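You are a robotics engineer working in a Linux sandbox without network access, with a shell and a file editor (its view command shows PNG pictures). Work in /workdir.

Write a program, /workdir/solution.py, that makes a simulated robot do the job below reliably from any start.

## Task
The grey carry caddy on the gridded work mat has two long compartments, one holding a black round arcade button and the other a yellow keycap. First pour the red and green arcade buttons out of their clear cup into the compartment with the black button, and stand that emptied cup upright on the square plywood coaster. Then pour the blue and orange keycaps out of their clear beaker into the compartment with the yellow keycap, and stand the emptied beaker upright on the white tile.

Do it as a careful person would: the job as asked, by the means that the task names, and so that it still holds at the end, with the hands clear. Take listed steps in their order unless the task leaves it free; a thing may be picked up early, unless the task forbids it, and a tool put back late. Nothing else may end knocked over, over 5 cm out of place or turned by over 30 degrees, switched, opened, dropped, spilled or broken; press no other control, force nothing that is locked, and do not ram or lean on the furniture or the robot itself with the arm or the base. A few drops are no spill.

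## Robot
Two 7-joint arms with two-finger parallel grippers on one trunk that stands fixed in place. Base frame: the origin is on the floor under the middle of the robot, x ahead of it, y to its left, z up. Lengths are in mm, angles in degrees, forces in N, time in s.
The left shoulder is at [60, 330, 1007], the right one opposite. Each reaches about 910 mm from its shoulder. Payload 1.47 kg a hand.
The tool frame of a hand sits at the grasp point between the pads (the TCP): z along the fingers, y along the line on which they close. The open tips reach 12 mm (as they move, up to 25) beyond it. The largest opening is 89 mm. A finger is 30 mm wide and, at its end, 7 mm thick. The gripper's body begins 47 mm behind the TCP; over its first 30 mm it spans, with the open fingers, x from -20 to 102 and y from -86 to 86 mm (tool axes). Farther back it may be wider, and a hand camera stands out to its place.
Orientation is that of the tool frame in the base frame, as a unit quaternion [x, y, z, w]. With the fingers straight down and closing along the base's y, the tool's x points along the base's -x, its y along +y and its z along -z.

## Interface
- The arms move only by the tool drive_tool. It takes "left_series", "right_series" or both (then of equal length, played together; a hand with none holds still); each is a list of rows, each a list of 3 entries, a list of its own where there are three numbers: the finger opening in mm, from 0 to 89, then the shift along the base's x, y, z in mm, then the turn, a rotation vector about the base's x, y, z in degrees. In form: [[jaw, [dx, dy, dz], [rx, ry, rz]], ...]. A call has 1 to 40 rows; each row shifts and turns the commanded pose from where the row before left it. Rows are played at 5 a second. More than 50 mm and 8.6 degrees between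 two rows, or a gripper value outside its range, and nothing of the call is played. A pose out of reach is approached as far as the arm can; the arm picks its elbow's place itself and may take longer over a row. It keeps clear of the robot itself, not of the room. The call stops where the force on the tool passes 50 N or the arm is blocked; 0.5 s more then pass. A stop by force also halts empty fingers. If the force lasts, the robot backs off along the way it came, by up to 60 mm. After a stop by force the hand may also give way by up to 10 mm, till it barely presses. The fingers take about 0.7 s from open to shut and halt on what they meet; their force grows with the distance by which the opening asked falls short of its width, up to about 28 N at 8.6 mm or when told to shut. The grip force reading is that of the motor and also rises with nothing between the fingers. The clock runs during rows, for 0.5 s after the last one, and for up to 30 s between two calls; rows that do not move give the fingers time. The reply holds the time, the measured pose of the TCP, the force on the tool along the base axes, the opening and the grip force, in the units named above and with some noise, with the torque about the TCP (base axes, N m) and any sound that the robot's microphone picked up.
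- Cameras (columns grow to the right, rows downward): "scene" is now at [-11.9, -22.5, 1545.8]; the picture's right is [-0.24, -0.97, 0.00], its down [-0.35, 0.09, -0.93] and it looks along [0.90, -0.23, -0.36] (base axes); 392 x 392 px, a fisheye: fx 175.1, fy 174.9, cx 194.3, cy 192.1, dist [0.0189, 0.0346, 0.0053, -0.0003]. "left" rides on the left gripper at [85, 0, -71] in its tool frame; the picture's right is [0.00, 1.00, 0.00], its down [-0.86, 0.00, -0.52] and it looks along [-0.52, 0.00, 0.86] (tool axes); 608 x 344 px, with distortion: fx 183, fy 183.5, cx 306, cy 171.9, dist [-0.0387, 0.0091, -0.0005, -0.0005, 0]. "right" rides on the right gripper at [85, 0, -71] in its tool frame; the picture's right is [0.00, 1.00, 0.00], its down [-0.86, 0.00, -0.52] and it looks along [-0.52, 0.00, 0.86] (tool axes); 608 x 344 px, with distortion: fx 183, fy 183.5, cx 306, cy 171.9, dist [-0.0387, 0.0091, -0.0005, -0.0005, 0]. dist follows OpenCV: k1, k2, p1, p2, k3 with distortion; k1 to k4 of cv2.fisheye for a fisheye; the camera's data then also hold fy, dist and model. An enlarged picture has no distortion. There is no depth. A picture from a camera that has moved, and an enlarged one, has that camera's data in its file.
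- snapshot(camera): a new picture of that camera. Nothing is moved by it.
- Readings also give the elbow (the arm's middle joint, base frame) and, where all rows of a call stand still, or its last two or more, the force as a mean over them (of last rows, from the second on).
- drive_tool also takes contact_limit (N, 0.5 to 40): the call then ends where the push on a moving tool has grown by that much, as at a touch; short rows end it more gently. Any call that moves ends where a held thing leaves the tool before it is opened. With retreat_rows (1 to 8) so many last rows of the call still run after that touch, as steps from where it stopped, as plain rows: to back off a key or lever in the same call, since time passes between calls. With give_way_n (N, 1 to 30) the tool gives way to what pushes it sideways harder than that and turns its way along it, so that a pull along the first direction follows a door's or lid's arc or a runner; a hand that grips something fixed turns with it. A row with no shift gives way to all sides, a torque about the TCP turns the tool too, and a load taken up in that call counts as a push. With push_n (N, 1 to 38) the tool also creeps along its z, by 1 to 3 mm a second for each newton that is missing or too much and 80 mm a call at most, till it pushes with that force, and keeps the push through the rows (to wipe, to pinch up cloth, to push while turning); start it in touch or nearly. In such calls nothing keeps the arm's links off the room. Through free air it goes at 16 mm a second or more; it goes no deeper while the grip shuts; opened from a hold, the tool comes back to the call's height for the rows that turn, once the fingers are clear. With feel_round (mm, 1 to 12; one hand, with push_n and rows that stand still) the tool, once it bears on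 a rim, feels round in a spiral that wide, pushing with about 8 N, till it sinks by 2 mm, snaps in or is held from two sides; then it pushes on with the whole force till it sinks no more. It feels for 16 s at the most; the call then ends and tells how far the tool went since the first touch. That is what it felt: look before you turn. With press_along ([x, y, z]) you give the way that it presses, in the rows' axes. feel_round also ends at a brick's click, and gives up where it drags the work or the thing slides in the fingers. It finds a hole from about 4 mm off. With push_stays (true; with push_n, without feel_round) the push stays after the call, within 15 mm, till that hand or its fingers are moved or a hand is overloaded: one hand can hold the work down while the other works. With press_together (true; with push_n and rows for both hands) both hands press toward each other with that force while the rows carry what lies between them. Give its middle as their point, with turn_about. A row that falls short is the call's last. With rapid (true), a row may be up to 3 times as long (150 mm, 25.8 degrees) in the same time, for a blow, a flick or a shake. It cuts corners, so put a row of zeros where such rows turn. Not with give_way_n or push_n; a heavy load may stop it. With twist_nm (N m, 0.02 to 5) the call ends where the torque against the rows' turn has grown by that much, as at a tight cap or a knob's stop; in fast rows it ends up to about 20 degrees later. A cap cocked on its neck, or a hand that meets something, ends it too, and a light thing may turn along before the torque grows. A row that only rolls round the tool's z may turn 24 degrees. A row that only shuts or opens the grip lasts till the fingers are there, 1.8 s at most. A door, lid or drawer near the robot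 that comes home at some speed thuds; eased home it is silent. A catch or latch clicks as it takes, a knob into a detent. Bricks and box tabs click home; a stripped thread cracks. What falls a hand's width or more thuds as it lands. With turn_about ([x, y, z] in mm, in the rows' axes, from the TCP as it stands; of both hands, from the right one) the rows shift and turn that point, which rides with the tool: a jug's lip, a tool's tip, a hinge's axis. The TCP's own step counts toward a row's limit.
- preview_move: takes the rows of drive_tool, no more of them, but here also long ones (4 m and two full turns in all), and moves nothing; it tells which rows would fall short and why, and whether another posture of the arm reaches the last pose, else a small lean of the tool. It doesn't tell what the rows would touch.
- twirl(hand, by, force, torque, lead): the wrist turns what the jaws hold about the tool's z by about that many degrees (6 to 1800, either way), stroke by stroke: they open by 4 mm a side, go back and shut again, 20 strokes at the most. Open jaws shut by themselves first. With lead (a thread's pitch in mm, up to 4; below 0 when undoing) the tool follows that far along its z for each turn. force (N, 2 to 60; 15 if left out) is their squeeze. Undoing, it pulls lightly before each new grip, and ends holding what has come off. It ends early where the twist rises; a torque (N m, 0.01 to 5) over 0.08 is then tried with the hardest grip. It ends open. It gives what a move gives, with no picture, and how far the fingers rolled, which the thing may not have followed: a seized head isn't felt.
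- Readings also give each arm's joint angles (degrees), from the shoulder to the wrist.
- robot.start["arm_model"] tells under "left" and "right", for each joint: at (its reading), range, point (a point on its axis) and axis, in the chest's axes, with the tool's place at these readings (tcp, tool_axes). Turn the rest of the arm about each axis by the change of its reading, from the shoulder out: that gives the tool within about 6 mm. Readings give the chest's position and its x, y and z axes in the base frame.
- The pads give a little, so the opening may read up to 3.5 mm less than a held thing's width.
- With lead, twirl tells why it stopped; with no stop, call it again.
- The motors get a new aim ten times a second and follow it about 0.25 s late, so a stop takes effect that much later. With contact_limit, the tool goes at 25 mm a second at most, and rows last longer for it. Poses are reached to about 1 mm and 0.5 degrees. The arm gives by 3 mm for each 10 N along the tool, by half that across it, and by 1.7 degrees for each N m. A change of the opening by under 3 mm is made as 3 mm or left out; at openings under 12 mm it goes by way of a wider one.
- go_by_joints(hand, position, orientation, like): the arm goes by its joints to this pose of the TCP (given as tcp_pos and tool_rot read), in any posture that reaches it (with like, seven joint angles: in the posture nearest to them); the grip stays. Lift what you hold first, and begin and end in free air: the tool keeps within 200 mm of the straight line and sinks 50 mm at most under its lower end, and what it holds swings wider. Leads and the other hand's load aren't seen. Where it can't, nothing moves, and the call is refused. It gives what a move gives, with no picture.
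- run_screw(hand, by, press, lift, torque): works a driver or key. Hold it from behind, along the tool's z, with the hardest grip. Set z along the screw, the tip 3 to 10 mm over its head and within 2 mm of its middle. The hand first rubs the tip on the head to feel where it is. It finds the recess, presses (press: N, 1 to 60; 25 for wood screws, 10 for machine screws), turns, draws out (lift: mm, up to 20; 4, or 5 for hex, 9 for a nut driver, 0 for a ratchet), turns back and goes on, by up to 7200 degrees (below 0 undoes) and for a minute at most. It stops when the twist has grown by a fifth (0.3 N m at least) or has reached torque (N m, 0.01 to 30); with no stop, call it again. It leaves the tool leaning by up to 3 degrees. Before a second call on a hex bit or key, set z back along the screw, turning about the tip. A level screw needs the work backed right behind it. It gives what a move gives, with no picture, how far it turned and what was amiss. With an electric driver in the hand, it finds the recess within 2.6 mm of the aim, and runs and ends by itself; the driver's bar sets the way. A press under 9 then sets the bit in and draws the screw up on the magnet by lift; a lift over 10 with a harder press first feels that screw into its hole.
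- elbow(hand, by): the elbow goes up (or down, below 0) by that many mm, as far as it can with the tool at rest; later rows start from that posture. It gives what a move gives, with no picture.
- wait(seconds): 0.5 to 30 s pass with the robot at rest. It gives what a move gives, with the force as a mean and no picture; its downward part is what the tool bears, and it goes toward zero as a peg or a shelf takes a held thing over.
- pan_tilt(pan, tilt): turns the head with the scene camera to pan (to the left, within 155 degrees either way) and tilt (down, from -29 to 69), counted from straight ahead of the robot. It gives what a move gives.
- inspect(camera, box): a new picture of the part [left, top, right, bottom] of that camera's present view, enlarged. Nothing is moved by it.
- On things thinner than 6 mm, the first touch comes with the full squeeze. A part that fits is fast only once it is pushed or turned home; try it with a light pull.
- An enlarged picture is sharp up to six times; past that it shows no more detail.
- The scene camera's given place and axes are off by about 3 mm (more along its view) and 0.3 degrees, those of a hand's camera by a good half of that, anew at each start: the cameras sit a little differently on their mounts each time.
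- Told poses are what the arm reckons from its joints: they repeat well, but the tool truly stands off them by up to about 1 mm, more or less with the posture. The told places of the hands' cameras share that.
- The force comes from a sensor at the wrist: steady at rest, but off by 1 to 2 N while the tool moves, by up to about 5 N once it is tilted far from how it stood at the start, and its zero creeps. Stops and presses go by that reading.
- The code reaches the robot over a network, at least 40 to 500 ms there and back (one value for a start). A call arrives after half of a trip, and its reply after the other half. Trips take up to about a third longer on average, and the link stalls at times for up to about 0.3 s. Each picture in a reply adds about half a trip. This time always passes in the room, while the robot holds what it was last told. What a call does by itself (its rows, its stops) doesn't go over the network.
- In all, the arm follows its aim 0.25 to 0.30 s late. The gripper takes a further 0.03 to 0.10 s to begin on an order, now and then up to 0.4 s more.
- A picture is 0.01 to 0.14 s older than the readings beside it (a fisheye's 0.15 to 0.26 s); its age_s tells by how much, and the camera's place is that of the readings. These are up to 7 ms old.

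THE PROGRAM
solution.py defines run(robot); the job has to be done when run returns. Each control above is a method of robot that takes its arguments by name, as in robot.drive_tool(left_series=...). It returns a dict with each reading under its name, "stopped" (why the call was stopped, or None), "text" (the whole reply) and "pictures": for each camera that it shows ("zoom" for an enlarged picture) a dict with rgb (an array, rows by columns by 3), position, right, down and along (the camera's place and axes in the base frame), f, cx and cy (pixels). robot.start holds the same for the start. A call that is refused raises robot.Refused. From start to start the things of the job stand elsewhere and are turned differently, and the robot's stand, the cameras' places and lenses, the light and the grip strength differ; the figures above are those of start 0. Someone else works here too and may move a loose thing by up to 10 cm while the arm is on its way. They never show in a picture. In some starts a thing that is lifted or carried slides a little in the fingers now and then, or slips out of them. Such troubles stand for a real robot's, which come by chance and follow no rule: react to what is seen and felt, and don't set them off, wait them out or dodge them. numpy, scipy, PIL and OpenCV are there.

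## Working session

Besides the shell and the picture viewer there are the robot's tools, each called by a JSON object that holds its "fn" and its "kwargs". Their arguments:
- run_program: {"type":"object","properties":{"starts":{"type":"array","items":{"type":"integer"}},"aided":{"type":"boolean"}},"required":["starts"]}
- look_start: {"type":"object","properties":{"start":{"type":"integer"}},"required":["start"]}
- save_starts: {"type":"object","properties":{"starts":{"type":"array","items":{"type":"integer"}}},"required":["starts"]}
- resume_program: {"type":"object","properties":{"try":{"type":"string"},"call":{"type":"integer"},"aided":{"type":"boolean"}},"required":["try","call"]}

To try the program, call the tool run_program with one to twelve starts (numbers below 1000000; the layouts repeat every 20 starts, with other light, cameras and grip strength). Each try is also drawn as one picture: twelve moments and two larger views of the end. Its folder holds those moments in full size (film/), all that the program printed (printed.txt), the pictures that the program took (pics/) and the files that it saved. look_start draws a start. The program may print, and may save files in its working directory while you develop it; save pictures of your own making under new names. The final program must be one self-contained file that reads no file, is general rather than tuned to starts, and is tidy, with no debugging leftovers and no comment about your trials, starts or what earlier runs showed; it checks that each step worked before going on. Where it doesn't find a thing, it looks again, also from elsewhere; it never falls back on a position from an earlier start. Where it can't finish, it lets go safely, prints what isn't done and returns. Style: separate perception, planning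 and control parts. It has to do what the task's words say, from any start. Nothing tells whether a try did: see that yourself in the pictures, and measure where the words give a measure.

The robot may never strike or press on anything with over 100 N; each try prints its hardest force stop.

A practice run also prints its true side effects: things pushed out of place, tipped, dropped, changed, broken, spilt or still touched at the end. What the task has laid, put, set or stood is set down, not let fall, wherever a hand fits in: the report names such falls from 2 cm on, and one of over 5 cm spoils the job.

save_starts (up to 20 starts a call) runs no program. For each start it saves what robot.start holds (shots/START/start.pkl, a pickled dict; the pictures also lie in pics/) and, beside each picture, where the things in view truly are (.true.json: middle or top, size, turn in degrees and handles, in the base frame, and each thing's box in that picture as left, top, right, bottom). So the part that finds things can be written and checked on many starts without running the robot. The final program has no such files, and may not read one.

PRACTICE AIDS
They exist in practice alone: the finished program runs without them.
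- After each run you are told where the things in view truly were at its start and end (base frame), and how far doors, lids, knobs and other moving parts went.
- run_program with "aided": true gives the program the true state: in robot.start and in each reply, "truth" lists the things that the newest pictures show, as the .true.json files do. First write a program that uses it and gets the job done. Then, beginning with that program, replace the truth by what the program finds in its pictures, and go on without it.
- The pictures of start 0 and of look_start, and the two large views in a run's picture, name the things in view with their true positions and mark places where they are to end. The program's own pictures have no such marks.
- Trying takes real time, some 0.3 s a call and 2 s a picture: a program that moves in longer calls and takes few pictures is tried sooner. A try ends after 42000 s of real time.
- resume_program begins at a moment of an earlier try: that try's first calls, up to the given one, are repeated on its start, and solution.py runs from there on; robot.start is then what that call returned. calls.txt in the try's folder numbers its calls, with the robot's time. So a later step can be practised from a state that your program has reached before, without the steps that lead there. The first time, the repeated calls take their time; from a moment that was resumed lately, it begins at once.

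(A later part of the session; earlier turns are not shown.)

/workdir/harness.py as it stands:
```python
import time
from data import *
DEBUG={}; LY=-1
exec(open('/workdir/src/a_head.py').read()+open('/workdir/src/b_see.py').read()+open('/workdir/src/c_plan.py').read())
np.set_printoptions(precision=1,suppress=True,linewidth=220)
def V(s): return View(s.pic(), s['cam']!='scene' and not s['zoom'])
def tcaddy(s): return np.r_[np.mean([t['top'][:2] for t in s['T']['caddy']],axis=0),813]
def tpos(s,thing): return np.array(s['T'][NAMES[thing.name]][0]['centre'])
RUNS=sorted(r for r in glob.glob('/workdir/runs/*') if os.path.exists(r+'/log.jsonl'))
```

```bash
cd /workdir; sed -n 1,300p src/d_control.py
```

```text
# ======================================================================================
# Control
# ======================================================================================

ATTEMPTS = 5            # how often a single step is tried
RECOVERIES = 12         # how often a task is taken up again after a trouble
PREVIEWS = 40           # how many planned paths are put to the robot before a move is given up
SQUEEZE = 16.0          # how far under a vessel's width the fingers are told to close
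LEAST_DEPTH = 6.0       # a vessel held nearer to its rim than this is put down and gripped anew
TOUCH = 3.0             # the push, in N, that counts as a touch
SEARCH_REACH = 170.0    # how far round a place a fallen vessel is looked for
HEAD_BOX = [96, 96, 296, 296]
CLOSE_LOOKS = ((55.0, 15.0), (68.0, 15.0), (50.0, -35.0), (50.0, 65.0))   # elevation, and turn toward the middle
LOOK_PLACES = (-120.0, -10.0)   # places along a compartment from which a hand looks into it
Vantage = namedtuple("Vantage", "pan tilt ahead inward")
VANTAGES = (Vantage(0.0, 45.0, 0.0, 0.0), Vantage(20.0, 40.0, 0.0, 180.0),
            Vantage(-20.0, 40.0, 120.0, -60.0), Vantage(0.0, 58.0, -60.0, -150.0))


class Trouble(Exception):
    """A step did not go as it should."""


class Lost(Trouble):
    """A thing was not seen from anywhere."""


class Link:
    """The robot, together with its latest readings."""

    def __init__(self, robot):
        self.robot, self.readings, self.at_rest = robot, dict(robot.start), True

    def call(self, control, **arguments):
        try:
            reply = getattr(self.robot, control)(**arguments)
        except self.robot.Refused as refusal:
            raise Trouble(f"{control} was refused: {refusal}") from refusal
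        self.readings.update(reply)
        self.at_rest = control in ("wait", "snapshot", "inspect")
        return reply

    def pictures(self, control, **arguments):
        """Pictures are older than the camera's place that comes with them, so a motion has to die away first."""
        if not self.at_rest:
            self.call("wait", seconds=0.5)
        return self.call(control, **arguments)["pictures"]

    def view(self, camera):
        return View(self.pictures("snapshot", camera=camera)[camera], camera != "scene")

    def enlarged(self, camera, box):
        return View(self.pictures("inspect", camera=camera, box=box)["zoom"])


class Hand:
    """One arm with its gripper and camera."""

    def __init__(self, link, side):
        self.link, self.side, self.arm = link, side, Arm(link.robot.start, side)
        self.jaw, self.vessel, self.hold = OPEN, None, None

    def reading(self, name):
        return self.link.readings[f"{self.side}_{name}"]

    @property
    def pose(self):
        return Pose(np.array(self.reading("tcp_pos")), Rotation.from_quat(self.reading("tool_rot")).as_matrix())

    @property
    def load(self):
        """The pose of the held vessel's foot."""
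        return Pose(self.pose.p + self.pose.R @ self.hold.p, self.pose.R @ self.hold.R)

    @property
    def secure(self):
        """Whether the vessel is held upright in the usual way, and by more than its very rim."""
        axis = self.hold.R[:, 2]
        usual = axis @ usual_hold(self.vessel).R[:, 2] > 0.9
        return is_upright(self.load) and usual and self.vessel.height + self.hold.p @ axis >= LEAST_DEPTH

    @property
    def parked(self):
        return np.linalg.norm(self.pose.p - lookout_pose(self.arm).p) < 20.0

    def planner(self, scene):
        balls = load_balls(self.vessel, self.hold) if self.vessel else hand_balls(OPEN)
        return Planner(self.arm, scene, self.pose, self.reading("joint angles"), balls)

    def rows(self, path, step, turn_step):
        rows = []
        for first, second in itertools.pairwise([self.pose] + path):
            shift, twist = second.p - first.p, turn_between(first.R, second.R)
            count = int(max(np.linalg.norm(shift) / step, np.linalg.norm(twist) / turn_step)) + 1
            rows += [[self.jaw, (shift / count).tolist(), (twist / count).tolist()]] * count
        return rows

    def move(self, path, step=30.0, turn_step=6.0, **options):
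        """Drive through the poses with the load kept in hand; returns why it stopped early, if it did."""
        rows, stopped = self.rows(path, step, turn_step), None
        while rows and not stopped:
            stopped = self.link.call("drive_tool", **{f"{self.side}_series": rows[:40]}, **options)["stopped"]
            rows = rows[40:]
            if self.vessel and not self.grips(self.vessel):
                name, self.vessel = self.vessel.name, None
                raise Trouble(f"the {name} is no longer between the fingers")
        return stopped

    def follow(self, path, **options):
        """Drive through the poses, and make sure that the last is reached."""
        stopped = self.move(path, **options)
        if stopped:
            raise Trouble(f"the {self.side} hand was stopped ({stopped})")
        if np.linalg.norm(self.pose.p - path[-1].p) > 12.0:
            raise Trouble(f"the {self.side} hand fell short of its aim")

    def feel_way(self, path):
        """Drive slowly through the poses, where nothing ought to be touched."""
        self.follow(path, step=8.0, contact_limit=TOUCH + 2.0)

    def reachable(self, paths):
        """The first of the ranked paths that the robot itself finds in reach."""
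        for path in paths[:PREVIEWS]:
            rows = self.rows(path, 250.0, 60.0)
            if "every row is in reach" in self.link.call("preview_move", **{f"{self.side}_series": rows})["text"]:
                return path
        raise Trouble(f"there is no free way for the {self.side} hand")

    def go_by_joints(self, pose):
        self.link.call("go_by_joints", hand=self.side, position=pose.p.tolist(),
                       orientation=Rotation.from_matrix(pose.R).as_quat().tolist(),
                       like=self.arm.easy_posture(pose).tolist())

    def centre_wrist(self):
        """Roll the hand to the middle of its last joint's range."""
        roll = -self.arm.inward * self.reading("joint angles")[-1]
        self.follow([Pose(self.pose.p, self.pose.R @ turn_matrix(roll * UP))])

    def set_jaw(self, opening):
        self.jaw = opening
        self.link.call("drive_tool", **{f"{self.side}_series": [[opening, [0.0] * 3, [0.0] * 3]] * 3})

    def grips(self, vessel):
        return -12.0 < self.reading("opening") - vessel.width < 5.0 and self.reading("opening") > self.jaw + 3.0

    def grip(self, vessel, hold):
        self.set_jaw(vessel.width - SQUEEZE)
        if not self.grips(vessel):
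            raise Trouble(f"the fingers did not close on the {vessel.name}")
        self.vessel, self.hold = vessel, hold

    def let_go(self):
        """Open the fingers and draw them back the way they point."""
        self.vessel = None
        self.set_jaw(OPEN)
        if self.reading("opening") < OPEN - 4.0:
            self.set_jaw(OPEN)
        self.move([backed_off(self.pose, STAND_OFF)], step=15.0)

    def view(self):
        return self.link.view(self.side)

    def view_of(self, points):
        """An enlarged picture that holds the points."""
        return self.link.enlarged(self.side, self.view().box(points))

    def view_with_load(self):
        """A picture, from which the vessel's seat in the fingers is measured anew."""
        view = self.view()
        self.hold = find_hold(view, self.vessel, self.pose, self.hold)
        return view

    def check_hold(self):
        self.view_with_load()
        if not self.secure:
            raise Trouble(f"the {self.vessel.name} has slid too far in the fingers")


class Job:
    """The steps of the job, each with its check."""

    def __init__(self, robot):
        self.link, self.scene = Link(robot), Scene()
        self.hands = [Hand(self.link, side) for side in ("left", "right")]
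        self.poured, self.stood, self.origins = set(), set(), {}

    # ---- looking round

    def overview(self, vantage):
        """Pictures of the bench from the head and from each parked hand."""
        self.link.call("pan_tilt", pan=vantage.pan, tilt=vantage.tilt)
        views = [self.link.enlarged("scene", HEAD_BOX)]
        for hand in (hand for hand in self.hands if hand.parked):
            if vantage.ahead or vantage.inward:
                hand.move([lookout_pose(hand.arm, vantage.ahead, vantage.inward)])
            views.append(hand.view())
            if not hand.parked:
                hand.move([lookout_pose(hand.arm)])
        return views

    def search(self, name, finder, first=()):
        """What the finder finds, in the first sets of views or else from one vantage after another."""
        for views in itertools.chain(first, map(self.overview, VANTAGES)):
            found = finder(views)
            if found is not None:
                return found
        raise Lost(f"the {name} was not found")

    def locate_caddy(self, first=()):
        table, known = self.scene.table, self.scene.caddy
        self.scene.caddy = self.search("caddy", lambda views: find_caddy(views, table, known), first)

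    def locate_pad(self, pad, first=()):
        self.scene.pads[pad] = self.search(pad.name, lambda views: find_pad(views, pad, self.scene.caddy), first)

    def locate_filled(self, vessel, first=()):
        table = self.scene.table
        self.scene.vessels[vessel] = self.search(vessel.name, lambda views: find_filled(views, vessel, table), first)

    def locate_compartments(self, views):
        """Tell the compartments apart, by the head's view or else by looking into each with a hand."""
        caddy = self.scene.caddy
        black = find_black_side(views, caddy)
        if black is None:
            black = find_black_side([self.look_into(side, LOOK_PLACES[0]) for side in (1, -1)], caddy)
        if black is None:
            raise Trouble("the black button and the yellow keycap were not found in the caddy")
        self.scene.compartments = {"black": black, "yellow": -black}

    def look_into(self, side, along):
        """An enlarged picture of a compartment's floor."""
        caddy = self.scene.caddy
        hand = self.hand_for(caddy.to_base((0.0, side * Caddy.HALF_WIDTH, 0.0)))
        hand.follow(hand.reachable(hand.planner(self.scene).to_compartment_view(side, along)))
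        corners = caddy.to_base(lattice((-170.0, 170.0), (0.0, side * 120.0), (0.0, 30.0)))
        view = hand.view_of(corners)
        self.park(hand)
        return view

    def close_views(self, hand, point, reach=None):
        """Close views of what is at a point, from one side after another, each taken when it is asked for.

        With a reach, they are enlarged to show that much of the bench round the point.
        """
        target = point + 35.0 * UP
        for elevation, offset in CLOSE_LOOKS:
            try:
                path = hand.reachable(hand.planner(self.scene).to_close_view(target, elevation, offset))
            except Trouble:
                continue
            hand.follow(path)
            yield hand.view_of(circle(target, reach)) if reach else hand.view()

    def survey(self):
        """Measure the bench's height and find all things of the job."""
        pairs = []
        for hand in self.hands:
            hand.go_by_joints(lookout_pose(hand.arm, inward=180.0))
            inner = hand.view()
            hand.follow([lookout_pose(hand.arm)])
            pairs.append((inner, hand.view()))
        self.scene.table = find_table(pairs)
        self.link.call("pan_tilt", pan=VANTAGES[0].pan, tilt=VANTAGES[0].tilt)
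        views = [self.link.enlarged("scene", HEAD_BOX), *pairs[0], *pairs[1]]
        self.locate_caddy([views])
        for task in TASKS:
            self.locate_filled(task.vessel, [views])
            self.locate_pad(task.pad, [views])
        self.locate_compartments(views[:1])

    def hand_for(self, point):
        return self.hands[0 if point[1] > self.scene.caddy.centre[1] else 1]

    def park(self, hand):
        """Take an empty hand up and away, to its lookout."""
        if not hand.parked:
            lookout = lookout_pose(hand.arm)
            hand.move([at_height(hand.pose, max(hand.pose.p[2], lookout.p[2] - 60.0))])
            try:
                hand.go_by_joints(lookout)
            except Trouble:
                hand.move([Pose(lookout.p, hand.pose.R)])
                hand.go_by_joints(lookout)

    # ---- picking up

    def sight(self, hand, vessel, aim):
        """Where the hand sees a standing vessel: at first by its pieces, once it has been handled by its outline."""
        if vessel in self.origins:
            foot = find_standing([hand.view()], vessel, aim, 30.0)
        else:
            foot = find_filled([hand.view()], vessel, self.scene.table, aim)
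        if foot is None:
            raise Trouble(f"the {vessel.name} is not where it was")
        return foot

    def approach(self, hand, vessel):
        """Bring the open fingers round the vessel, looking on the way; False if it was not where expected."""
        aim = self.scene.vessels[vessel]
        *way_there, grasp = hand.reachable(hand.planner(self.scene).to_grasp(vessel))
```

```bash
cd /workdir; sed -n 300,570p src/d_control.py; cat src/z_dev.py src/fault_q.py src/fault_r.py src/fault_f.py
```

```text
        *way_there, grasp = hand.reachable(hand.planner(self.scene).to_grasp(vessel))
        hand.follow(way_there)
        for way, tolerance in ((STAND_OFF, 25.0), (55.0, 9.0), (0.0, 9.0)):
            if way < STAND_OFF:
                hand.feel_way([backed_off(grasp, way)])
            foot = self.scene.vessels[vessel] = self.sight(hand, vessel, aim)
            if level_gap(foot, aim) > tolerance:
                hand.follow([backed_off(grasp, STAND_OFF)], step=15.0)
                return False
            grasp, aim = shifted(grasp, foot - aim), foot
        return True

    def search_compartment(self, hand, task):
        """The pose of a vessel that stands in its compartment; None if it is not seen there."""
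        side = self.scene.compartments[task.marker]
        self.park(hand)
        views = [self.look_into(side, along) for along in LOOK_PLACES]
        foot = find_in_compartment(views, task.vessel, self.scene.caddy, side)
        return None if foot is None else Pose(foot, np.eye(3))

    def search_bench(self, hand, task):
        """The pose of a vessel that stands or lies on the bench, from looks at it from all sides; None if not seen."""
        vessel, caddy, pad_place = task.vessel, self.scene.caddy, self.scene.pads[task.pad]
        for place in (self.scene.vessels[vessel], self.origins[vessel], pad_place):
            views = list(self.close_views(hand, place, SEARCH_REACH))
            if not views:
                continue
            foot = find_standing(views, vessel, place, SEARCH_REACH)
            if foot is not None:
                return Pose(foot, np.eye(3))
            lying = find_lying(views, vessel, caddy, pad_place, place, SEARCH_REACH)
            if lying is not None:
                middle = lying.p + vessel.height / 2 * lying.R[:, 2] - vessel.rim * UP
                views += self.close_views(hand, middle, 0.75 * SEARCH_REACH)
                lying = find_lying(views, vessel, caddy, pad_place, middle, 60.0)
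            if lying is not None:
                return lying
        return None

    def find_loose(self, hand, task):
        """The pose of a vessel that has left the fingers, looked for first where it was last known to be."""
        searches = [self.search_bench, self.search_compartment]
        if self.scene.caddy.surrounds(self.scene.vessels[task.vessel]):
            searches.reverse()
        for search in searches:
            found = search(hand, task)
            if found is not None:
                return found
        raise Lost(f"the {task.vessel.name} is seen neither on the bench nor standing in its compartment")

    def rescue(self, hand, vessel, stray):
        """Pick up a vessel that lies on its side or stands in the caddy, and stand it where it stood at first."""
        hand.centre_wrist()
        paths = hand.planner(self.scene).to_rescue(vessel, stray, self.origins[vessel])
        *way_there, grasp, lifted, _ = hand.reachable(paths)
        hand.follow(way_there)
        hand.feel_way([grasp])
        hand.grip(vessel, hold_of(stray, grasp))
        del self.scene.vessels[vessel]
        hand.follow([lifted], step=10.0)
        self.withdraw(hand)

    def retrieve(self, hand, task):
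        """Find a vessel that has left the fingers, and rescue it if it can't be picked up in the usual way."""
        found = self.find_loose(hand, task)
        self.scene.vessels[task.vessel] = found.p
        self.park(hand)
        if not is_upright(found) or self.scene.caddy.surrounds(found.p):
            self.rescue(hand, task.vessel, found)

    def pick_up(self, hand, task):
        vessel = task.vessel
        if vessel in self.origins:
            self.retrieve(hand, task)
        if not any(self.approach(hand, vessel) for _ in range(ATTEMPTS)):
            raise Trouble(f"the {vessel.name} could not be reached")
        hand.grip(vessel, usual_hold(vessel))
        self.origins.setdefault(vessel, self.scene.vessels.pop(vessel))
        hand.follow([shifted(hand.pose, 40.0 * UP)], step=10.0)
        hand.check_hold()

    # ---- pouring

    def carry(self, hand, leg):
        """Follow a part of a path; False if the caddy or the vessel's seat turn out to have changed."""
        caddy, hold = self.scene.caddy, hand.hold
        hand.follow(leg)
        hand.check_hold()
        self.locate_caddy()
        return self.scene.caddy is caddy and np.linalg.norm(hand.hold.p - hold.p) < 8.0

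    def bring_over(self, hand, task, tilt):
        """Carry the vessel over its compartment; returns the poses that tip it, the present one first."""
        side = self.scene.compartments[task.marker]
        for _ in range(ATTEMPTS):
            path = hand.reachable(hand.planner(self.scene).to_pour(task.vessel, hand.hold, side, tilt))
            if self.carry(hand, path[:1]) and self.carry(hand, path[1:3]):
                return path[2:]
        raise Trouble(f"the {task.vessel.name} could not be brought over its compartment")

    def tip(self, hand, poses, shakes):
        """Tip the vessel through the poses, and back the same way from wherever it got."""
        try:
            hand.follow(poses[1:], turn_step=4.0)
            if shakes:
                hand.follow([shifted(poses[-1], -12.0 * hand.load.R[:, 2]), poses[-1]] * shakes)
            self.link.call("wait", seconds=1.0)
        finally:
            if hand.vessel:
                upright = hand.load.R[2, 2]
                passed = [pose for pose in poses[1:] if (pose.R @ hand.hold.R)[2, 2] > upright + 0.05]
                hand.follow(passed[::-1] + poses[:1])

    def pour(self, hand, task):
        for tilt, shakes in ((125, 0), (140, 3), (125, 6)):
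            self.tip(hand, self.bring_over(hand, task, tilt), shakes)
            if not holds_pieces(hand.view_with_load(), task.vessel, hand.load):
                self.poured.add(task)
                return
        raise Trouble(f"a piece stays in the {task.vessel.name}")

    def missing_pieces(self, task):
        """The colours of the poured pieces that looks into the compartment do not show."""
        side, missing = self.scene.compartments[task.marker], task.vessel.contents
        for along in LOOK_PLACES:
            if missing:
                view = self.look_into(side, along)
                missing = [colour for colour in missing if piece_evidence(view, self.scene.caddy, side, colour) < 0.1]
        return missing

    # ---- setting down

    def hover_over(self, hand, pad):
        """Bring the vessel just over the pad's middle; False if the pad was not where expected."""
        aim = self.scene.pads[pad]
        path = hand.reachable(hand.planner(self.scene).to_set_down(hand.hold, aim))
        hand.follow(path[:-1])
        spot = find_pad([hand.view_with_load()], pad, self.scene.caddy, aim)
        if spot is None or level_gap(spot, aim) > 15.0:
            hand.follow([backed_off(hand.pose, 70.0)], step=15.0)
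            self.locate_pad(pad, [[hand.view_with_load()]])
            return False
        self.scene.pads[pad] = spot
        hand.follow([pose_holding(hand.hold, spot + CARRY_GAP * UP, azimuth_of(path[-1]))], step=15.0)
        return True

    def set_down(self, hand, spot, leeway):
        """Lower the vessel till it touches, at most `leeway` earlier than expected, and only then let go."""
        vessel, above = hand.vessel, hand.pose
        touched = hand.move([shifted(above, -(CARRY_GAP + 15.0) * UP)], step=2.0, contact_limit=TOUCH)
        if not touched or hand.load.p[2] > spot[2] + leeway:
            hand.follow([above], step=15.0)
            raise Trouble(f"the {vessel.name} did not touch down where it should")
        self.scene.vessels[vessel] = spot
        hand.let_go()

    def stand(self, hand, task):
        if not any(self.hover_over(hand, task.pad) for _ in range(ATTEMPTS)):
            raise Trouble(f"the {task.pad.name} could not be reached")
        self.set_down(hand, self.scene.pads[task.pad], 12.0)
        self.confirm_standing(hand, task, [hand.view()])

    def confirm_standing(self, hand, task, first=()):
        """Make sure that the vessel is seen upright and wholly on its pad."""
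        scene, vessel, pad = self.scene, task.vessel, task.pad
        self.stood.discard(task)
        for view in itertools.chain(first, self.close_views(hand, scene.pads[pad])):
            spot = find_pad([view], pad, scene.caddy, scene.pads[pad])
            if spot is not None:
                scene.pads[pad] = spot
            foot = find_standing([view], vessel, scene.pads[pad], 30.0)
            if foot is not None and level_gap(foot, scene.pads[pad]) < pad.side / 2 - vessel.foot:
                scene.vessels[vessel] = foot
                self.stood.add(task)
                return
        raise Trouble(f"the {vessel.name} is not seen standing on the {pad.name}")

    # ---- the whole job

    def advance(self, hand, task):
        """Take the steps of a task that are still to be taken."""
        if task in self.stood:
            self.confirm_standing(hand, task)
        else:
            if not hand.vessel:
                self.pick_up(hand, task)
            if task not in self.poured:
                self.pour(hand, task)
            self.stand(hand, task)
        self.park(hand)

    def recover(self, hand, task):
        """After a trouble: get the hand clear, and look again at what may have changed."""
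        if hand.vessel and hand.secure:
            hand.move([shifted(hand.pose, 30.0 * UP)], step=15.0)
        else:
            if not hand.vessel and task.vessel not in self.scene.vessels:
                self.scene.vessels[task.vessel] = np.append(hand.load.p[:2], self.scene.table)
            self.withdraw(hand)
        self.locate_caddy()
        if task.vessel not in self.origins:
            self.locate_filled(task.vessel)

    def do(self, task):
        """Do a task or, if it is done already, make sure that its vessel still stands."""
        hand = self.hand_for(self.scene.vessels[task.vessel])
        for troubles in itertools.count():
            try:
                if troubles:
                    self.recover(hand, task)
                return self.advance(hand, task)
            except Trouble as trouble:
                if troubles == RECOVERIES or isinstance(trouble, Lost):
                    raise
                print(f"Trying again, because {trouble}.")

    def withdraw(self, hand):
        """Put back what the hand still holds, and take the hand away."""
        if hand.vessel:
            spot = self.origins[hand.vessel]
            if not is_upright(hand.load):
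                hand.follow(hand.reachable(hand.planner(self.scene).to_upright(hand.hold, spot)))
            hand.follow(hand.reachable(hand.planner(self.scene).to_set_down(hand.hold, spot))[:-1])
            self.set_down(hand, spot, CARRY_GAP + 10.0)
        elif not hand.parked:
            hand.let_go()
        self.park(hand)

    def lay_down(self, hand):
        """The last resort: lower what the hand holds onto whatever is below, and take the hand away."""
        if hand.vessel:
            hand.move([at_height(hand.pose, self.scene.table)], step=2.0, contact_limit=TOUCH)
            hand.let_go()
        self.park(hand)

    def give_up(self):
        for hand, way_out in itertools.product(self.hands, (self.withdraw, self.lay_down)):
            try:
                way_out(hand)
            except Trouble as trouble:
                print(f"The {hand.side} hand is not clear yet, because {trouble}.")

    def report(self):
        for task in TASKS:
            if task not in self.poured:
                print(f"Not done: pouring the {task.vessel.name} into the compartment with the {task.marker} piece.")
            if task not in self.stood:
                print(f"Not done: standing the {task.vessel.name} on the {task.pad.name}.")


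def run(robot):
    job = Job(robot)
    try:
        job.survey()
        for task in TASKS:
            job.do(task)
            for colour in job.missing_pieces(task):
                print(f"Not done: the {colour} piece is not seen in the compartment with the {task.marker} one.")
        for task in TASKS[:-1]:
            job.do(task)
    except Trouble as trouble:
        print(f"Giving up, because {trouble}.")
        job.give_up()
    job.report()

# ---- development wrapper
import json, sys, traceback
TRUTH = {}
class Recorder:
    def __init__(s, robot):
        s.r, s.start, s.Refused, s.n = robot, robot.start, robot.Refused, 0
        s.log = open('log.jsonl', 'w'); s.note(robot.start)
    def note(s, rep):
        for t in rep.get('truth') or []:
            if t['name'] == 'caddy':
                both = sorted([u for u in rep['truth'] if u['name'] == 'caddy'], key=lambda u: u['top'][1])
                if len(both) == 2: TRUTH['caddy'] = dict(enumerate(both))
            else: TRUTH[t['name']] = t
    def __getattr__(s, name):
        def call(**kw):
            s.n += 1
            stack = [f'{f.name}:{f.lineno}' for f in traceback.extract_stack()[:-2] if f.filename == __file__ or 'solution' in f.filename]
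            try: rep = getattr(s.r, name)(**kw)
            except s.Refused as e:
                s.log.write(json.dumps(dict(n=s.n, call=name, stack=stack, refused=str(e))) + '\n'); s.log.flush(); raise
            s.note(rep)
            d = {k: v for k, v in rep.items() if k not in ('pictures', 'text')}
            d['extra'] = [l for l in rep['text'].split('\n') if not l.startswith(('left_', 'right_', 'chest', 'head', 'time_s', 'stopped')) and 'joints allow' not in l]
            d.update(n=s.n, call=name, stack=stack, args={k: (len(v) if 'series' in k else v) for k, v in kw.items()}, cams=list(rep.get('pictures') or {}))
            s.log.write(json.dumps(d, default=lambda o: np.asarray(o).tolist()) + '\n'); s.log.flush()
            return rep
        return call
DEBUG = {}
def _traced(name):
    f = globals()[name]
    def g(*a, **k):
        DEBUG.clear(); r = f(*a, **k)
        v = r.p if isinstance(r, Pose) else np.r_[r.centre, r.yaw] if isinstance(r, Caddy) else r
        what = [getattr(x, 'name', x) for x in a if isinstance(x, (Vessel, Pad, str, int))]
        REC.log.write(json.dumps(dict(n=REC.n, call='see', fn=name, what=what, result=v, debug=DEBUG, stack=[], args={}), default=lambda o: np.asarray(o).tolist()) + '\n')
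        return r
    globals()[name] = g
for _n in ('find_table', 'find_caddy', 'find_pad', 'find_filled', 'find_standing', 'find_in_compartment', 'find_lying', 'find_hold', 'holds_pieces', 'find_black_side', 'piece_evidence'): _traced(_n)
_run = run
def run(robot):
    global REC
    REC = Recorder(robot)
    try: _run(REC)
    finally: REC.log.close()

def run(robot):
    global REC
    REC = Recorder(robot)
    job = Job(REC); sc = job.scene
    sc.table = 811.0; sc.caddy = Caddy((702.0, 74.0, 811.0), 0.0)
    sc.vessels = {CUP: np.array([625.0, -95.0, 811.0]), BEAKER: np.array([668.0, 332.0, 811.0])}
    sc.pads = {COASTER: np.array([625.0, -366.0, 816.0]), TILE: np.array([639.0, 482.0, 818.0])}
    sc.compartments = {'black': -1, 'yellow': 1}
    job.origins = {CUP: np.array([656.0, -208.0, 811.0])}
    job.poured.add(TASKS[0])
    try:
        job.do(TASKS[0]); job.report()
    except Trouble as t: print('gave up', t); job.give_up()
    finally: REC.log.close()
RECOVERIES = 2

def run(robot):
    global REC
    REC = Recorder(robot)
    job = Job(REC); sc = job.scene
    sc.table = 811.0
    try:
        job.locate_caddy()
        caddy, side, hand = sc.caddy, -1, job.hands[1]
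        print('caddy', caddy.centre, caddy.yaw)
        hand.centre_wrist()
        R0 = slanted_hand(caddy.yaw + 90.0, 90.0)
        print('camera way', R0[:, 0].round(2))
        for y, lean, slant in ((78, 0, 0), (62, 0, 0), (52, 0, 0), (78, -8, 0), (62, 0, 12), (62, 8, 0)):
            R = turn_matrix((0, slant, 0)) @ turn_matrix((lean, 0, 0)) @ R0
            top = Pose(caddy.to_base((40.0, side * y, 70.0)) - 70 * R[:, 2], R)
            if hand.pose.p[2] > 1100: hand.follow([Pose(caddy.to_base((-100.0, side * 90.0, 200.0)), R), Pose(caddy.to_base((0.0, side * 85.0, 165.0)), R)])
            hand.follow([top])
            stopped = hand.move([shifted(top, 100 * R[:, 2])], step=2.5, contact_limit=3.0)
            print(y, lean, slant, caddy.to_own(hand.pose.p).round(1), bool(stopped), hand.reading('wrist_force'), hand.reading('torque'))
            hand.follow([top], step=15.0)
        hand.follow([Pose(caddy.to_base((-40.0, side * 90.0, 180.0)), R0)])
    except Trouble as t: print('gave up', t)
    finally: REC.log.close()

# ---- injected faults: each emptied vessel is let go once, upright over its compartment
_stand, DONE = Job.stand, set()
def stand(job, hand, task):
    vessel = task.vessel
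    if vessel in DONE: return _stand(job, hand, task)
    DONE.add(vessel)
    caddy = job.scene.caddy; own = caddy.to_own(hand.load.p)
    print('DROP', vessel.name, own.round())
    hand.vessel = None; hand.set_jaw(vessel.width + 3.0)
    raise Trouble('of a forced drop')
Job.stand = stand
RECOVERIES = 3
```

```bash
cd /workdir; ls runs | tail -40; ls runs/033_start14 runs/041_start14; cat sl.sh showlog.py | head -60; cat /tmp/t7.py
```

```text
035_start4
036_start103
036_start104
036_start105
036_start106
036_start107
036_start108
036_start109
036_start110
036_start111
036_start112
036_start113
036_start114
037_start106
037_start110
037_start4
037_start94
038_start4
039_start115
039_start116
039_start117
039_start118
039_start119
039_start120
039_start121
039_start122
039_start123
039_start124
039_start125
039_start126
040_start127
040_start128
040_start129
040_start130
040_start131
040_start132
040_start133
040_start134
041_start14
042_start14
runs/033_start14:
calls.txt
film
film.png
log.jsonl
pics
printed.txt
solution.py

runs/041_start14:
calls.txt
film
film.png
log.jsonl
pics
printed.txt
solution.py
#!/bin/bash
python3 showlog.py $@ | grep -v "preview\|pan_tilt" | sed -E 's/(advance|collect):[0-9]+>//; s/>move:[0-9]+//; s/:[0-9]+//g; s/<genexpr>>//; s/\[-?[0-9]+(, -?[0-9]+){6}\]//; s/drive_tool //; s/; the commanded pose is now the measured one//; s/ None \[\]//' | cut -c1-200
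import sys,json,numpy as np
for l in open(sys.argv[1]+'/log.jsonl'):
    d=json.loads(l)
    if len(sys.argv)>2 and not (int(sys.argv[2])<=d['n']<=int(sys.argv[3])): continue
    st='>'.join(s for s in d['stack'] if s.split(':')[0] not in ('run','call','drive','do'))
    if d['call']=='see': print('   see',d['fn'],d['what'],np.round(d['result'],1) if isinstance(d['result'],(list,float)) else d['result'],d['debug']); continue
    if d['call'] in('snapshot','inspect'): continue
    if 'refused' in d: print(d['n'],d['call'],st,'REFUSED',d['refused']); continue
    h='left' if 'left_series' in d['args'] or d['args'].get('hand')=='left' or d['args'].get('camera')=='left' else 'right'
    if d['call']=='preview_move': print(d['n'],'preview',st,' '.join(d['extra'])[:150]); continue
    print(d['n'],d['call'],st,h[0],d.get('time_s'),d.get(h+'_tcp_pos'),np.round(d.get(h+'_joint angles',[])).astype(int).tolist(),d.get(h+'_opening'),d.get(h+'_wrist_force'),d.get('stopped'),[e[:120] for e in d['extra'] if e and not e.startswith(('truth','picture'))][:3])
import sys; sys.path.insert(0,'/workdir')
from harness import *
from PIL import Image, ImageDraw
def load(f):
    d=json.load(open(f+'.json')); d['rgb']=np.asarray(Image.open(f+'.png').convert('RGB')); return d
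def test(cases,out='/workdir/view/a.png'):
    W=Image.new('RGB',(608*2,344*len(cases)))
    for k,(run,nums,vessel,c,side,true) in enumerate(cases):
        pics=[load(f'/workdir/runs/{run}/pics/{n:03d}_zoom') for n in nums]; views=[View(p) for p in pics]
        t=time.time(); DEBUG.clear(); pose=find_in_compartment(views,vessel,Caddy((*c,811),0),side)
        mid=None if pose is None else pose.p+vessel.height/2*pose.R[:,2]
        print(run,mid,true,DEBUG,round(time.time()-t,1))
        for j,(p,v) in enumerate(zip(pics[:2],views)):
            im=Image.fromarray(p['rgb']); d=ImageDraw.Draw(im)
            if pose is not None:
                for x,y in v.project(vessel_outline(vessel,pose.p[None],pose.R.T[2:],v.eye)[0])[0]: d.ellipse((x-1,y-1,x+1,y+1),fill=(255,0,0))
            W.paste(im,(608*j,344*k))
    W.save(out)
if __name__=='__main__':
    print(sorted(glob.glob('/workdir/runs/038_start4/pics/*zoom.png'))[-6:])
    test([('041_start14',(66,75),CUP,(704,-184),-1,(636,-263,850)),('040_start130',(150,158),CUP,(702,-67),-1,(603,-149,862)),('039_start123',(87,87),CUP,(700,50),-1,None),('038_start4',(165,173),CUP,(702,72),-1,'upright')])
```

```bash
cd /workdir; for r in runs/033_*; do echo == $r; cat $r/printed.txt | head -8; done; sed -n 34,50p runs/033_start3/calls.txt; sed -n 50,60p runs/037_start94/calls.txt
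```

```text
== runs/033_start1
DROP cup [  1. -66. 162.]
Trying again, because of a forced drop.
DROP beaker [ 34.  69. 163.]
Trying again, because of a forced drop.
Giving up, because the beaker is not seen on the bench.
Not done: standing the beaker on the tile.
== runs/033_start14
DROP cup [  1. -70. 164.]
Trying again, because of a forced drop.
Giving up, because the cup is not seen on the bench.
Not done: standing the cup on the coaster.
Not done: pouring the beaker into the compartment with the yellow piece.
Not done: standing the beaker on the tile.
== runs/033_start3
DROP cup [  4. -65. 169.]
Trying again, because of a forced drop.
Giving up, because the cup is not seen on the bench.
Not done: standing the cup on the coaster.
Not done: pouring the beaker into the compartment with the yellow piece.
Not done: standing the beaker on the tile.
== runs/033_start4
DROP cup [  1. -69. 164.]
Trying again, because of a forced drop.
Giving up, because the cup is not seen on the bench.
Not done: standing the cup on the coaster.
Not done: pouring the beaker into the compartment with the yellow piece.
Not done: standing the beaker on the tile.
== runs/033_start6
DROP cup [  1. -69. 163.]
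Trying again, because of a forced drop.
Giving up, because the cup is not seen on the bench.
Not done: standing the cup on the coaster.
Not done: pouring the beaker into the compartment with the yellow piece.
Not done: standing the beaker on the tile.
== runs/033_start9
DROP cup [  4. -64. 162.]
Trying again, because of a forced drop.
Giving up, because the cup is not seen on the bench.
Not done: standing the cup on the coaster.
Not done: pouring the beaker into the compartment with the yellow piece.
Not done: standing the beaker on the tile.
34 93.8 s wait
35 100.3 s drive_tool
36 100.3 s snapshot
37 102.9 s drive_tool
38 104.3 s drive_tool
39 106.4 s drive_tool
40 107.4 s drive_tool
41 109.9 s go_by_joints
42 111.0 s pan_tilt
43 111.1 s inspect
44 111.2 s snapshot
45 111.4 s snapshot
46 117.2 s preview_move
47 121.9 s drive_tool
48 122.0 s snapshot
49 122.1 s inspect
50 122.4 s preview_move
50 112.9 s snapshot
51 114.8 s preview_move
52 116.5 s drive_tool
53 118.2 s drive_tool
54 121.2 s drive_tool
55 122.3 s drive_tool
56 124.0 s go_by_joints
57 125.1 s pan_tilt
58 126.2 s wait
59 126.3 s inspect
60 126.5 s snapshot
```

```bash
cd /workdir; cat runs/042_start14/printed.txt; cat runs/041_start14/printed.txt; for r in 033_start1 033_start3 033_start6 033_start9 033_start14 024_start74 037_start94 040_start130; do echo == $r; grep -n "go_by_joints" runs/$r/calls.txt | head -8 | tr '\n' ';'; echo; ls runs/$r | tr '\n' ' '; done; cat sub.py mont.py
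```

```text
caddy [ 704. -184.  811.] 0.0
camera way [-0. -1. -0.]
78 0 0 [ 40.5 -78.4  38.3] False [0.0, 0.5, 0.3] [-0.08, 0.01, 0.01]
62 0 0 [ 40.6 -61.9  42.3] False [-0.1, 0.6, 0.6] [-0.1, -0.01, 0.01]
52 0 0 [ 40.2 -51.5 130.2] True [0.4, 0.6, 0.6] [-0.1, 0.05, 0.0]
78 -8 0 [ 40.1 -68.4 138.5] True [0.2, 0.5, 0.4] [-0.05, 0.05, 0.0]
gave up the right hand fell short of its aim
caddy [ 704. -184.  811.] 0.0
camera way [-0. -1. -0.]
gave up the right hand fell short of its aim
== 033_start1
1:1 7.0 s go_by_joints;5:5 17.6 s go_by_joints;41:41 124.8 s go_by_joints;63:63 163.4 s go_by_joints;76:76 205.3 s go_by_joints;96:96 245.5 s go_by_joints;102:102 258.7 s go_by_joints;133:133 332.1 s go_by_joints;
calls.txt film film.png log.jsonl pics printed.txt solution.py == 033_start3
1:1 6.9 s go_by_joints;5:5 16.1 s go_by_joints;41:41 109.9 s go_by_joints;97:97 220.9 s go_by_joints;
calls.txt film film.png log.jsonl pics printed.txt solution.py == 033_start6
1:1 6.9 s go_by_joints;5:5 16.0 s go_by_joints;41:41 109.3 s go_by_joints;97:97 218.1 s go_by_joints;
calls.txt film film.png log.jsonl pics printed.txt solution.py == 033_start9
1:1 6.8 s go_by_joints;5:5 16.0 s go_by_joints;41:41 112.4 s go_by_joints;151:151 229.6 s go_by_joints;
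calls.txt film film.png log.jsonl pics printed.txt solution.py == 033_start14
1:1 6.9 s go_by_joints;5:5 17.8 s go_by_joints;41:41 125.3 s go_by_joints;97:97 252.4 s go_by_joints;
calls.txt film film.png log.jsonl pics printed.txt solution.py == 024_start74
1:1 6.8 s go_by_joints;5:5 16.3 s go_by_joints;39:39 81.8 s go_by_joints;95:95 166.2 s go_by_joints;
calls.txt film.png printed.txt solution.py == 037_start94
1:1 6.8 s go_by_joints;7:7 18.5 s go_by_joints;56:56 124.0 s go_by_joints;125:125 277.7 s go_by_joints;
calls.txt film film.png log.jsonl pics printed.txt solution.py == 040_start130
1:1 6.8 s go_by_joints;7:7 19.0 s go_by_joints;56:56 126.5 s go_by_joints;123:123 272.4 s go_by_joints;130:130 284.4 s go_by_joints;137:137 297.5 s go_by_joints;
calls.txt film film.png pics printed.txt solution.py def sub(p,pairs):
    s=open('/workdir/src/'+p).read()
    for a,b in pairs:
        if isinstance(a,tuple):
            i=s.index(a[0]); j=s.index(a[1],i); s=s[:i]+b+s[j:]
        else:
            assert s.count(a)==1,(p,a,s.count(a))
            s=s.replace(a,b)
    open('/workdir/src/'+p,'w').write(s)
import sys
from PIL import Image, ImageDraw
out, cols = sys.argv[1], int(sys.argv[2]); fs = sys.argv[3:]
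ims=[Image.open(f).convert('RGB') for f in fs]
w=max(i.width for i in ims); h=max(i.height for i in ims)
W=Image.new('RGB',(w*cols,h*((len(ims)+cols-1)//cols)))
for k,(i,f) in enumerate(zip(ims,fs)):
    ImageDraw.Draw(i).text((3,3),'/'.join(f.split('/')[-3:]).replace('/pics','').replace('.png',''),fill=(255,255,0))
    W.paste(i,(w*(k%cols),h*(k//cols)))
W.save(out)
```

```bash
cd /workdir; python3 - <<'E'
from PIL import Image
import glob
rs=['033_start1','033_start3','033_start6','033_start9','033_start14','024_start74','037_start94','040_start130']
for r in rs: print(r, sorted(glob.glob(f'runs/{r}/film/*'))[-3:])
E
```

```text
033_start1 ['runs/033_start1/film/09_311s.png', 'runs/033_start1/film/10_378s.png', 'runs/033_start1/film/11_479s.png']
033_start3 ['runs/033_start3/film/09_154s.png', 'runs/033_start3/film/10_190s.png', 'runs/033_start3/film/11_221s.png']
033_start6 ['runs/033_start6/film/09_176s.png', 'runs/033_start6/film/10_188s.png', 'runs/033_start6/film/11_218s.png']
033_start9 ['runs/033_start9/film/09_152s.png', 'runs/033_start9/film/10_192s.png', 'runs/033_start9/film/11_230s.png']
033_start14 ['runs/033_start14/film/09_175s.png', 'runs/033_start14/film/10_214s.png', 'runs/033_start14/film/11_253s.png']
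024_start74 []
037_start94 ['runs/037_start94/film/09_186s.png', 'runs/037_start94/film/10_234s.png', 'runs/037_start94/film/11_278s.png']
040_start130 ['runs/040_start130/film/09_218s.png', 'runs/040_start130/film/10_269s.png', 'runs/040_start130/film/11_298s.png']
```

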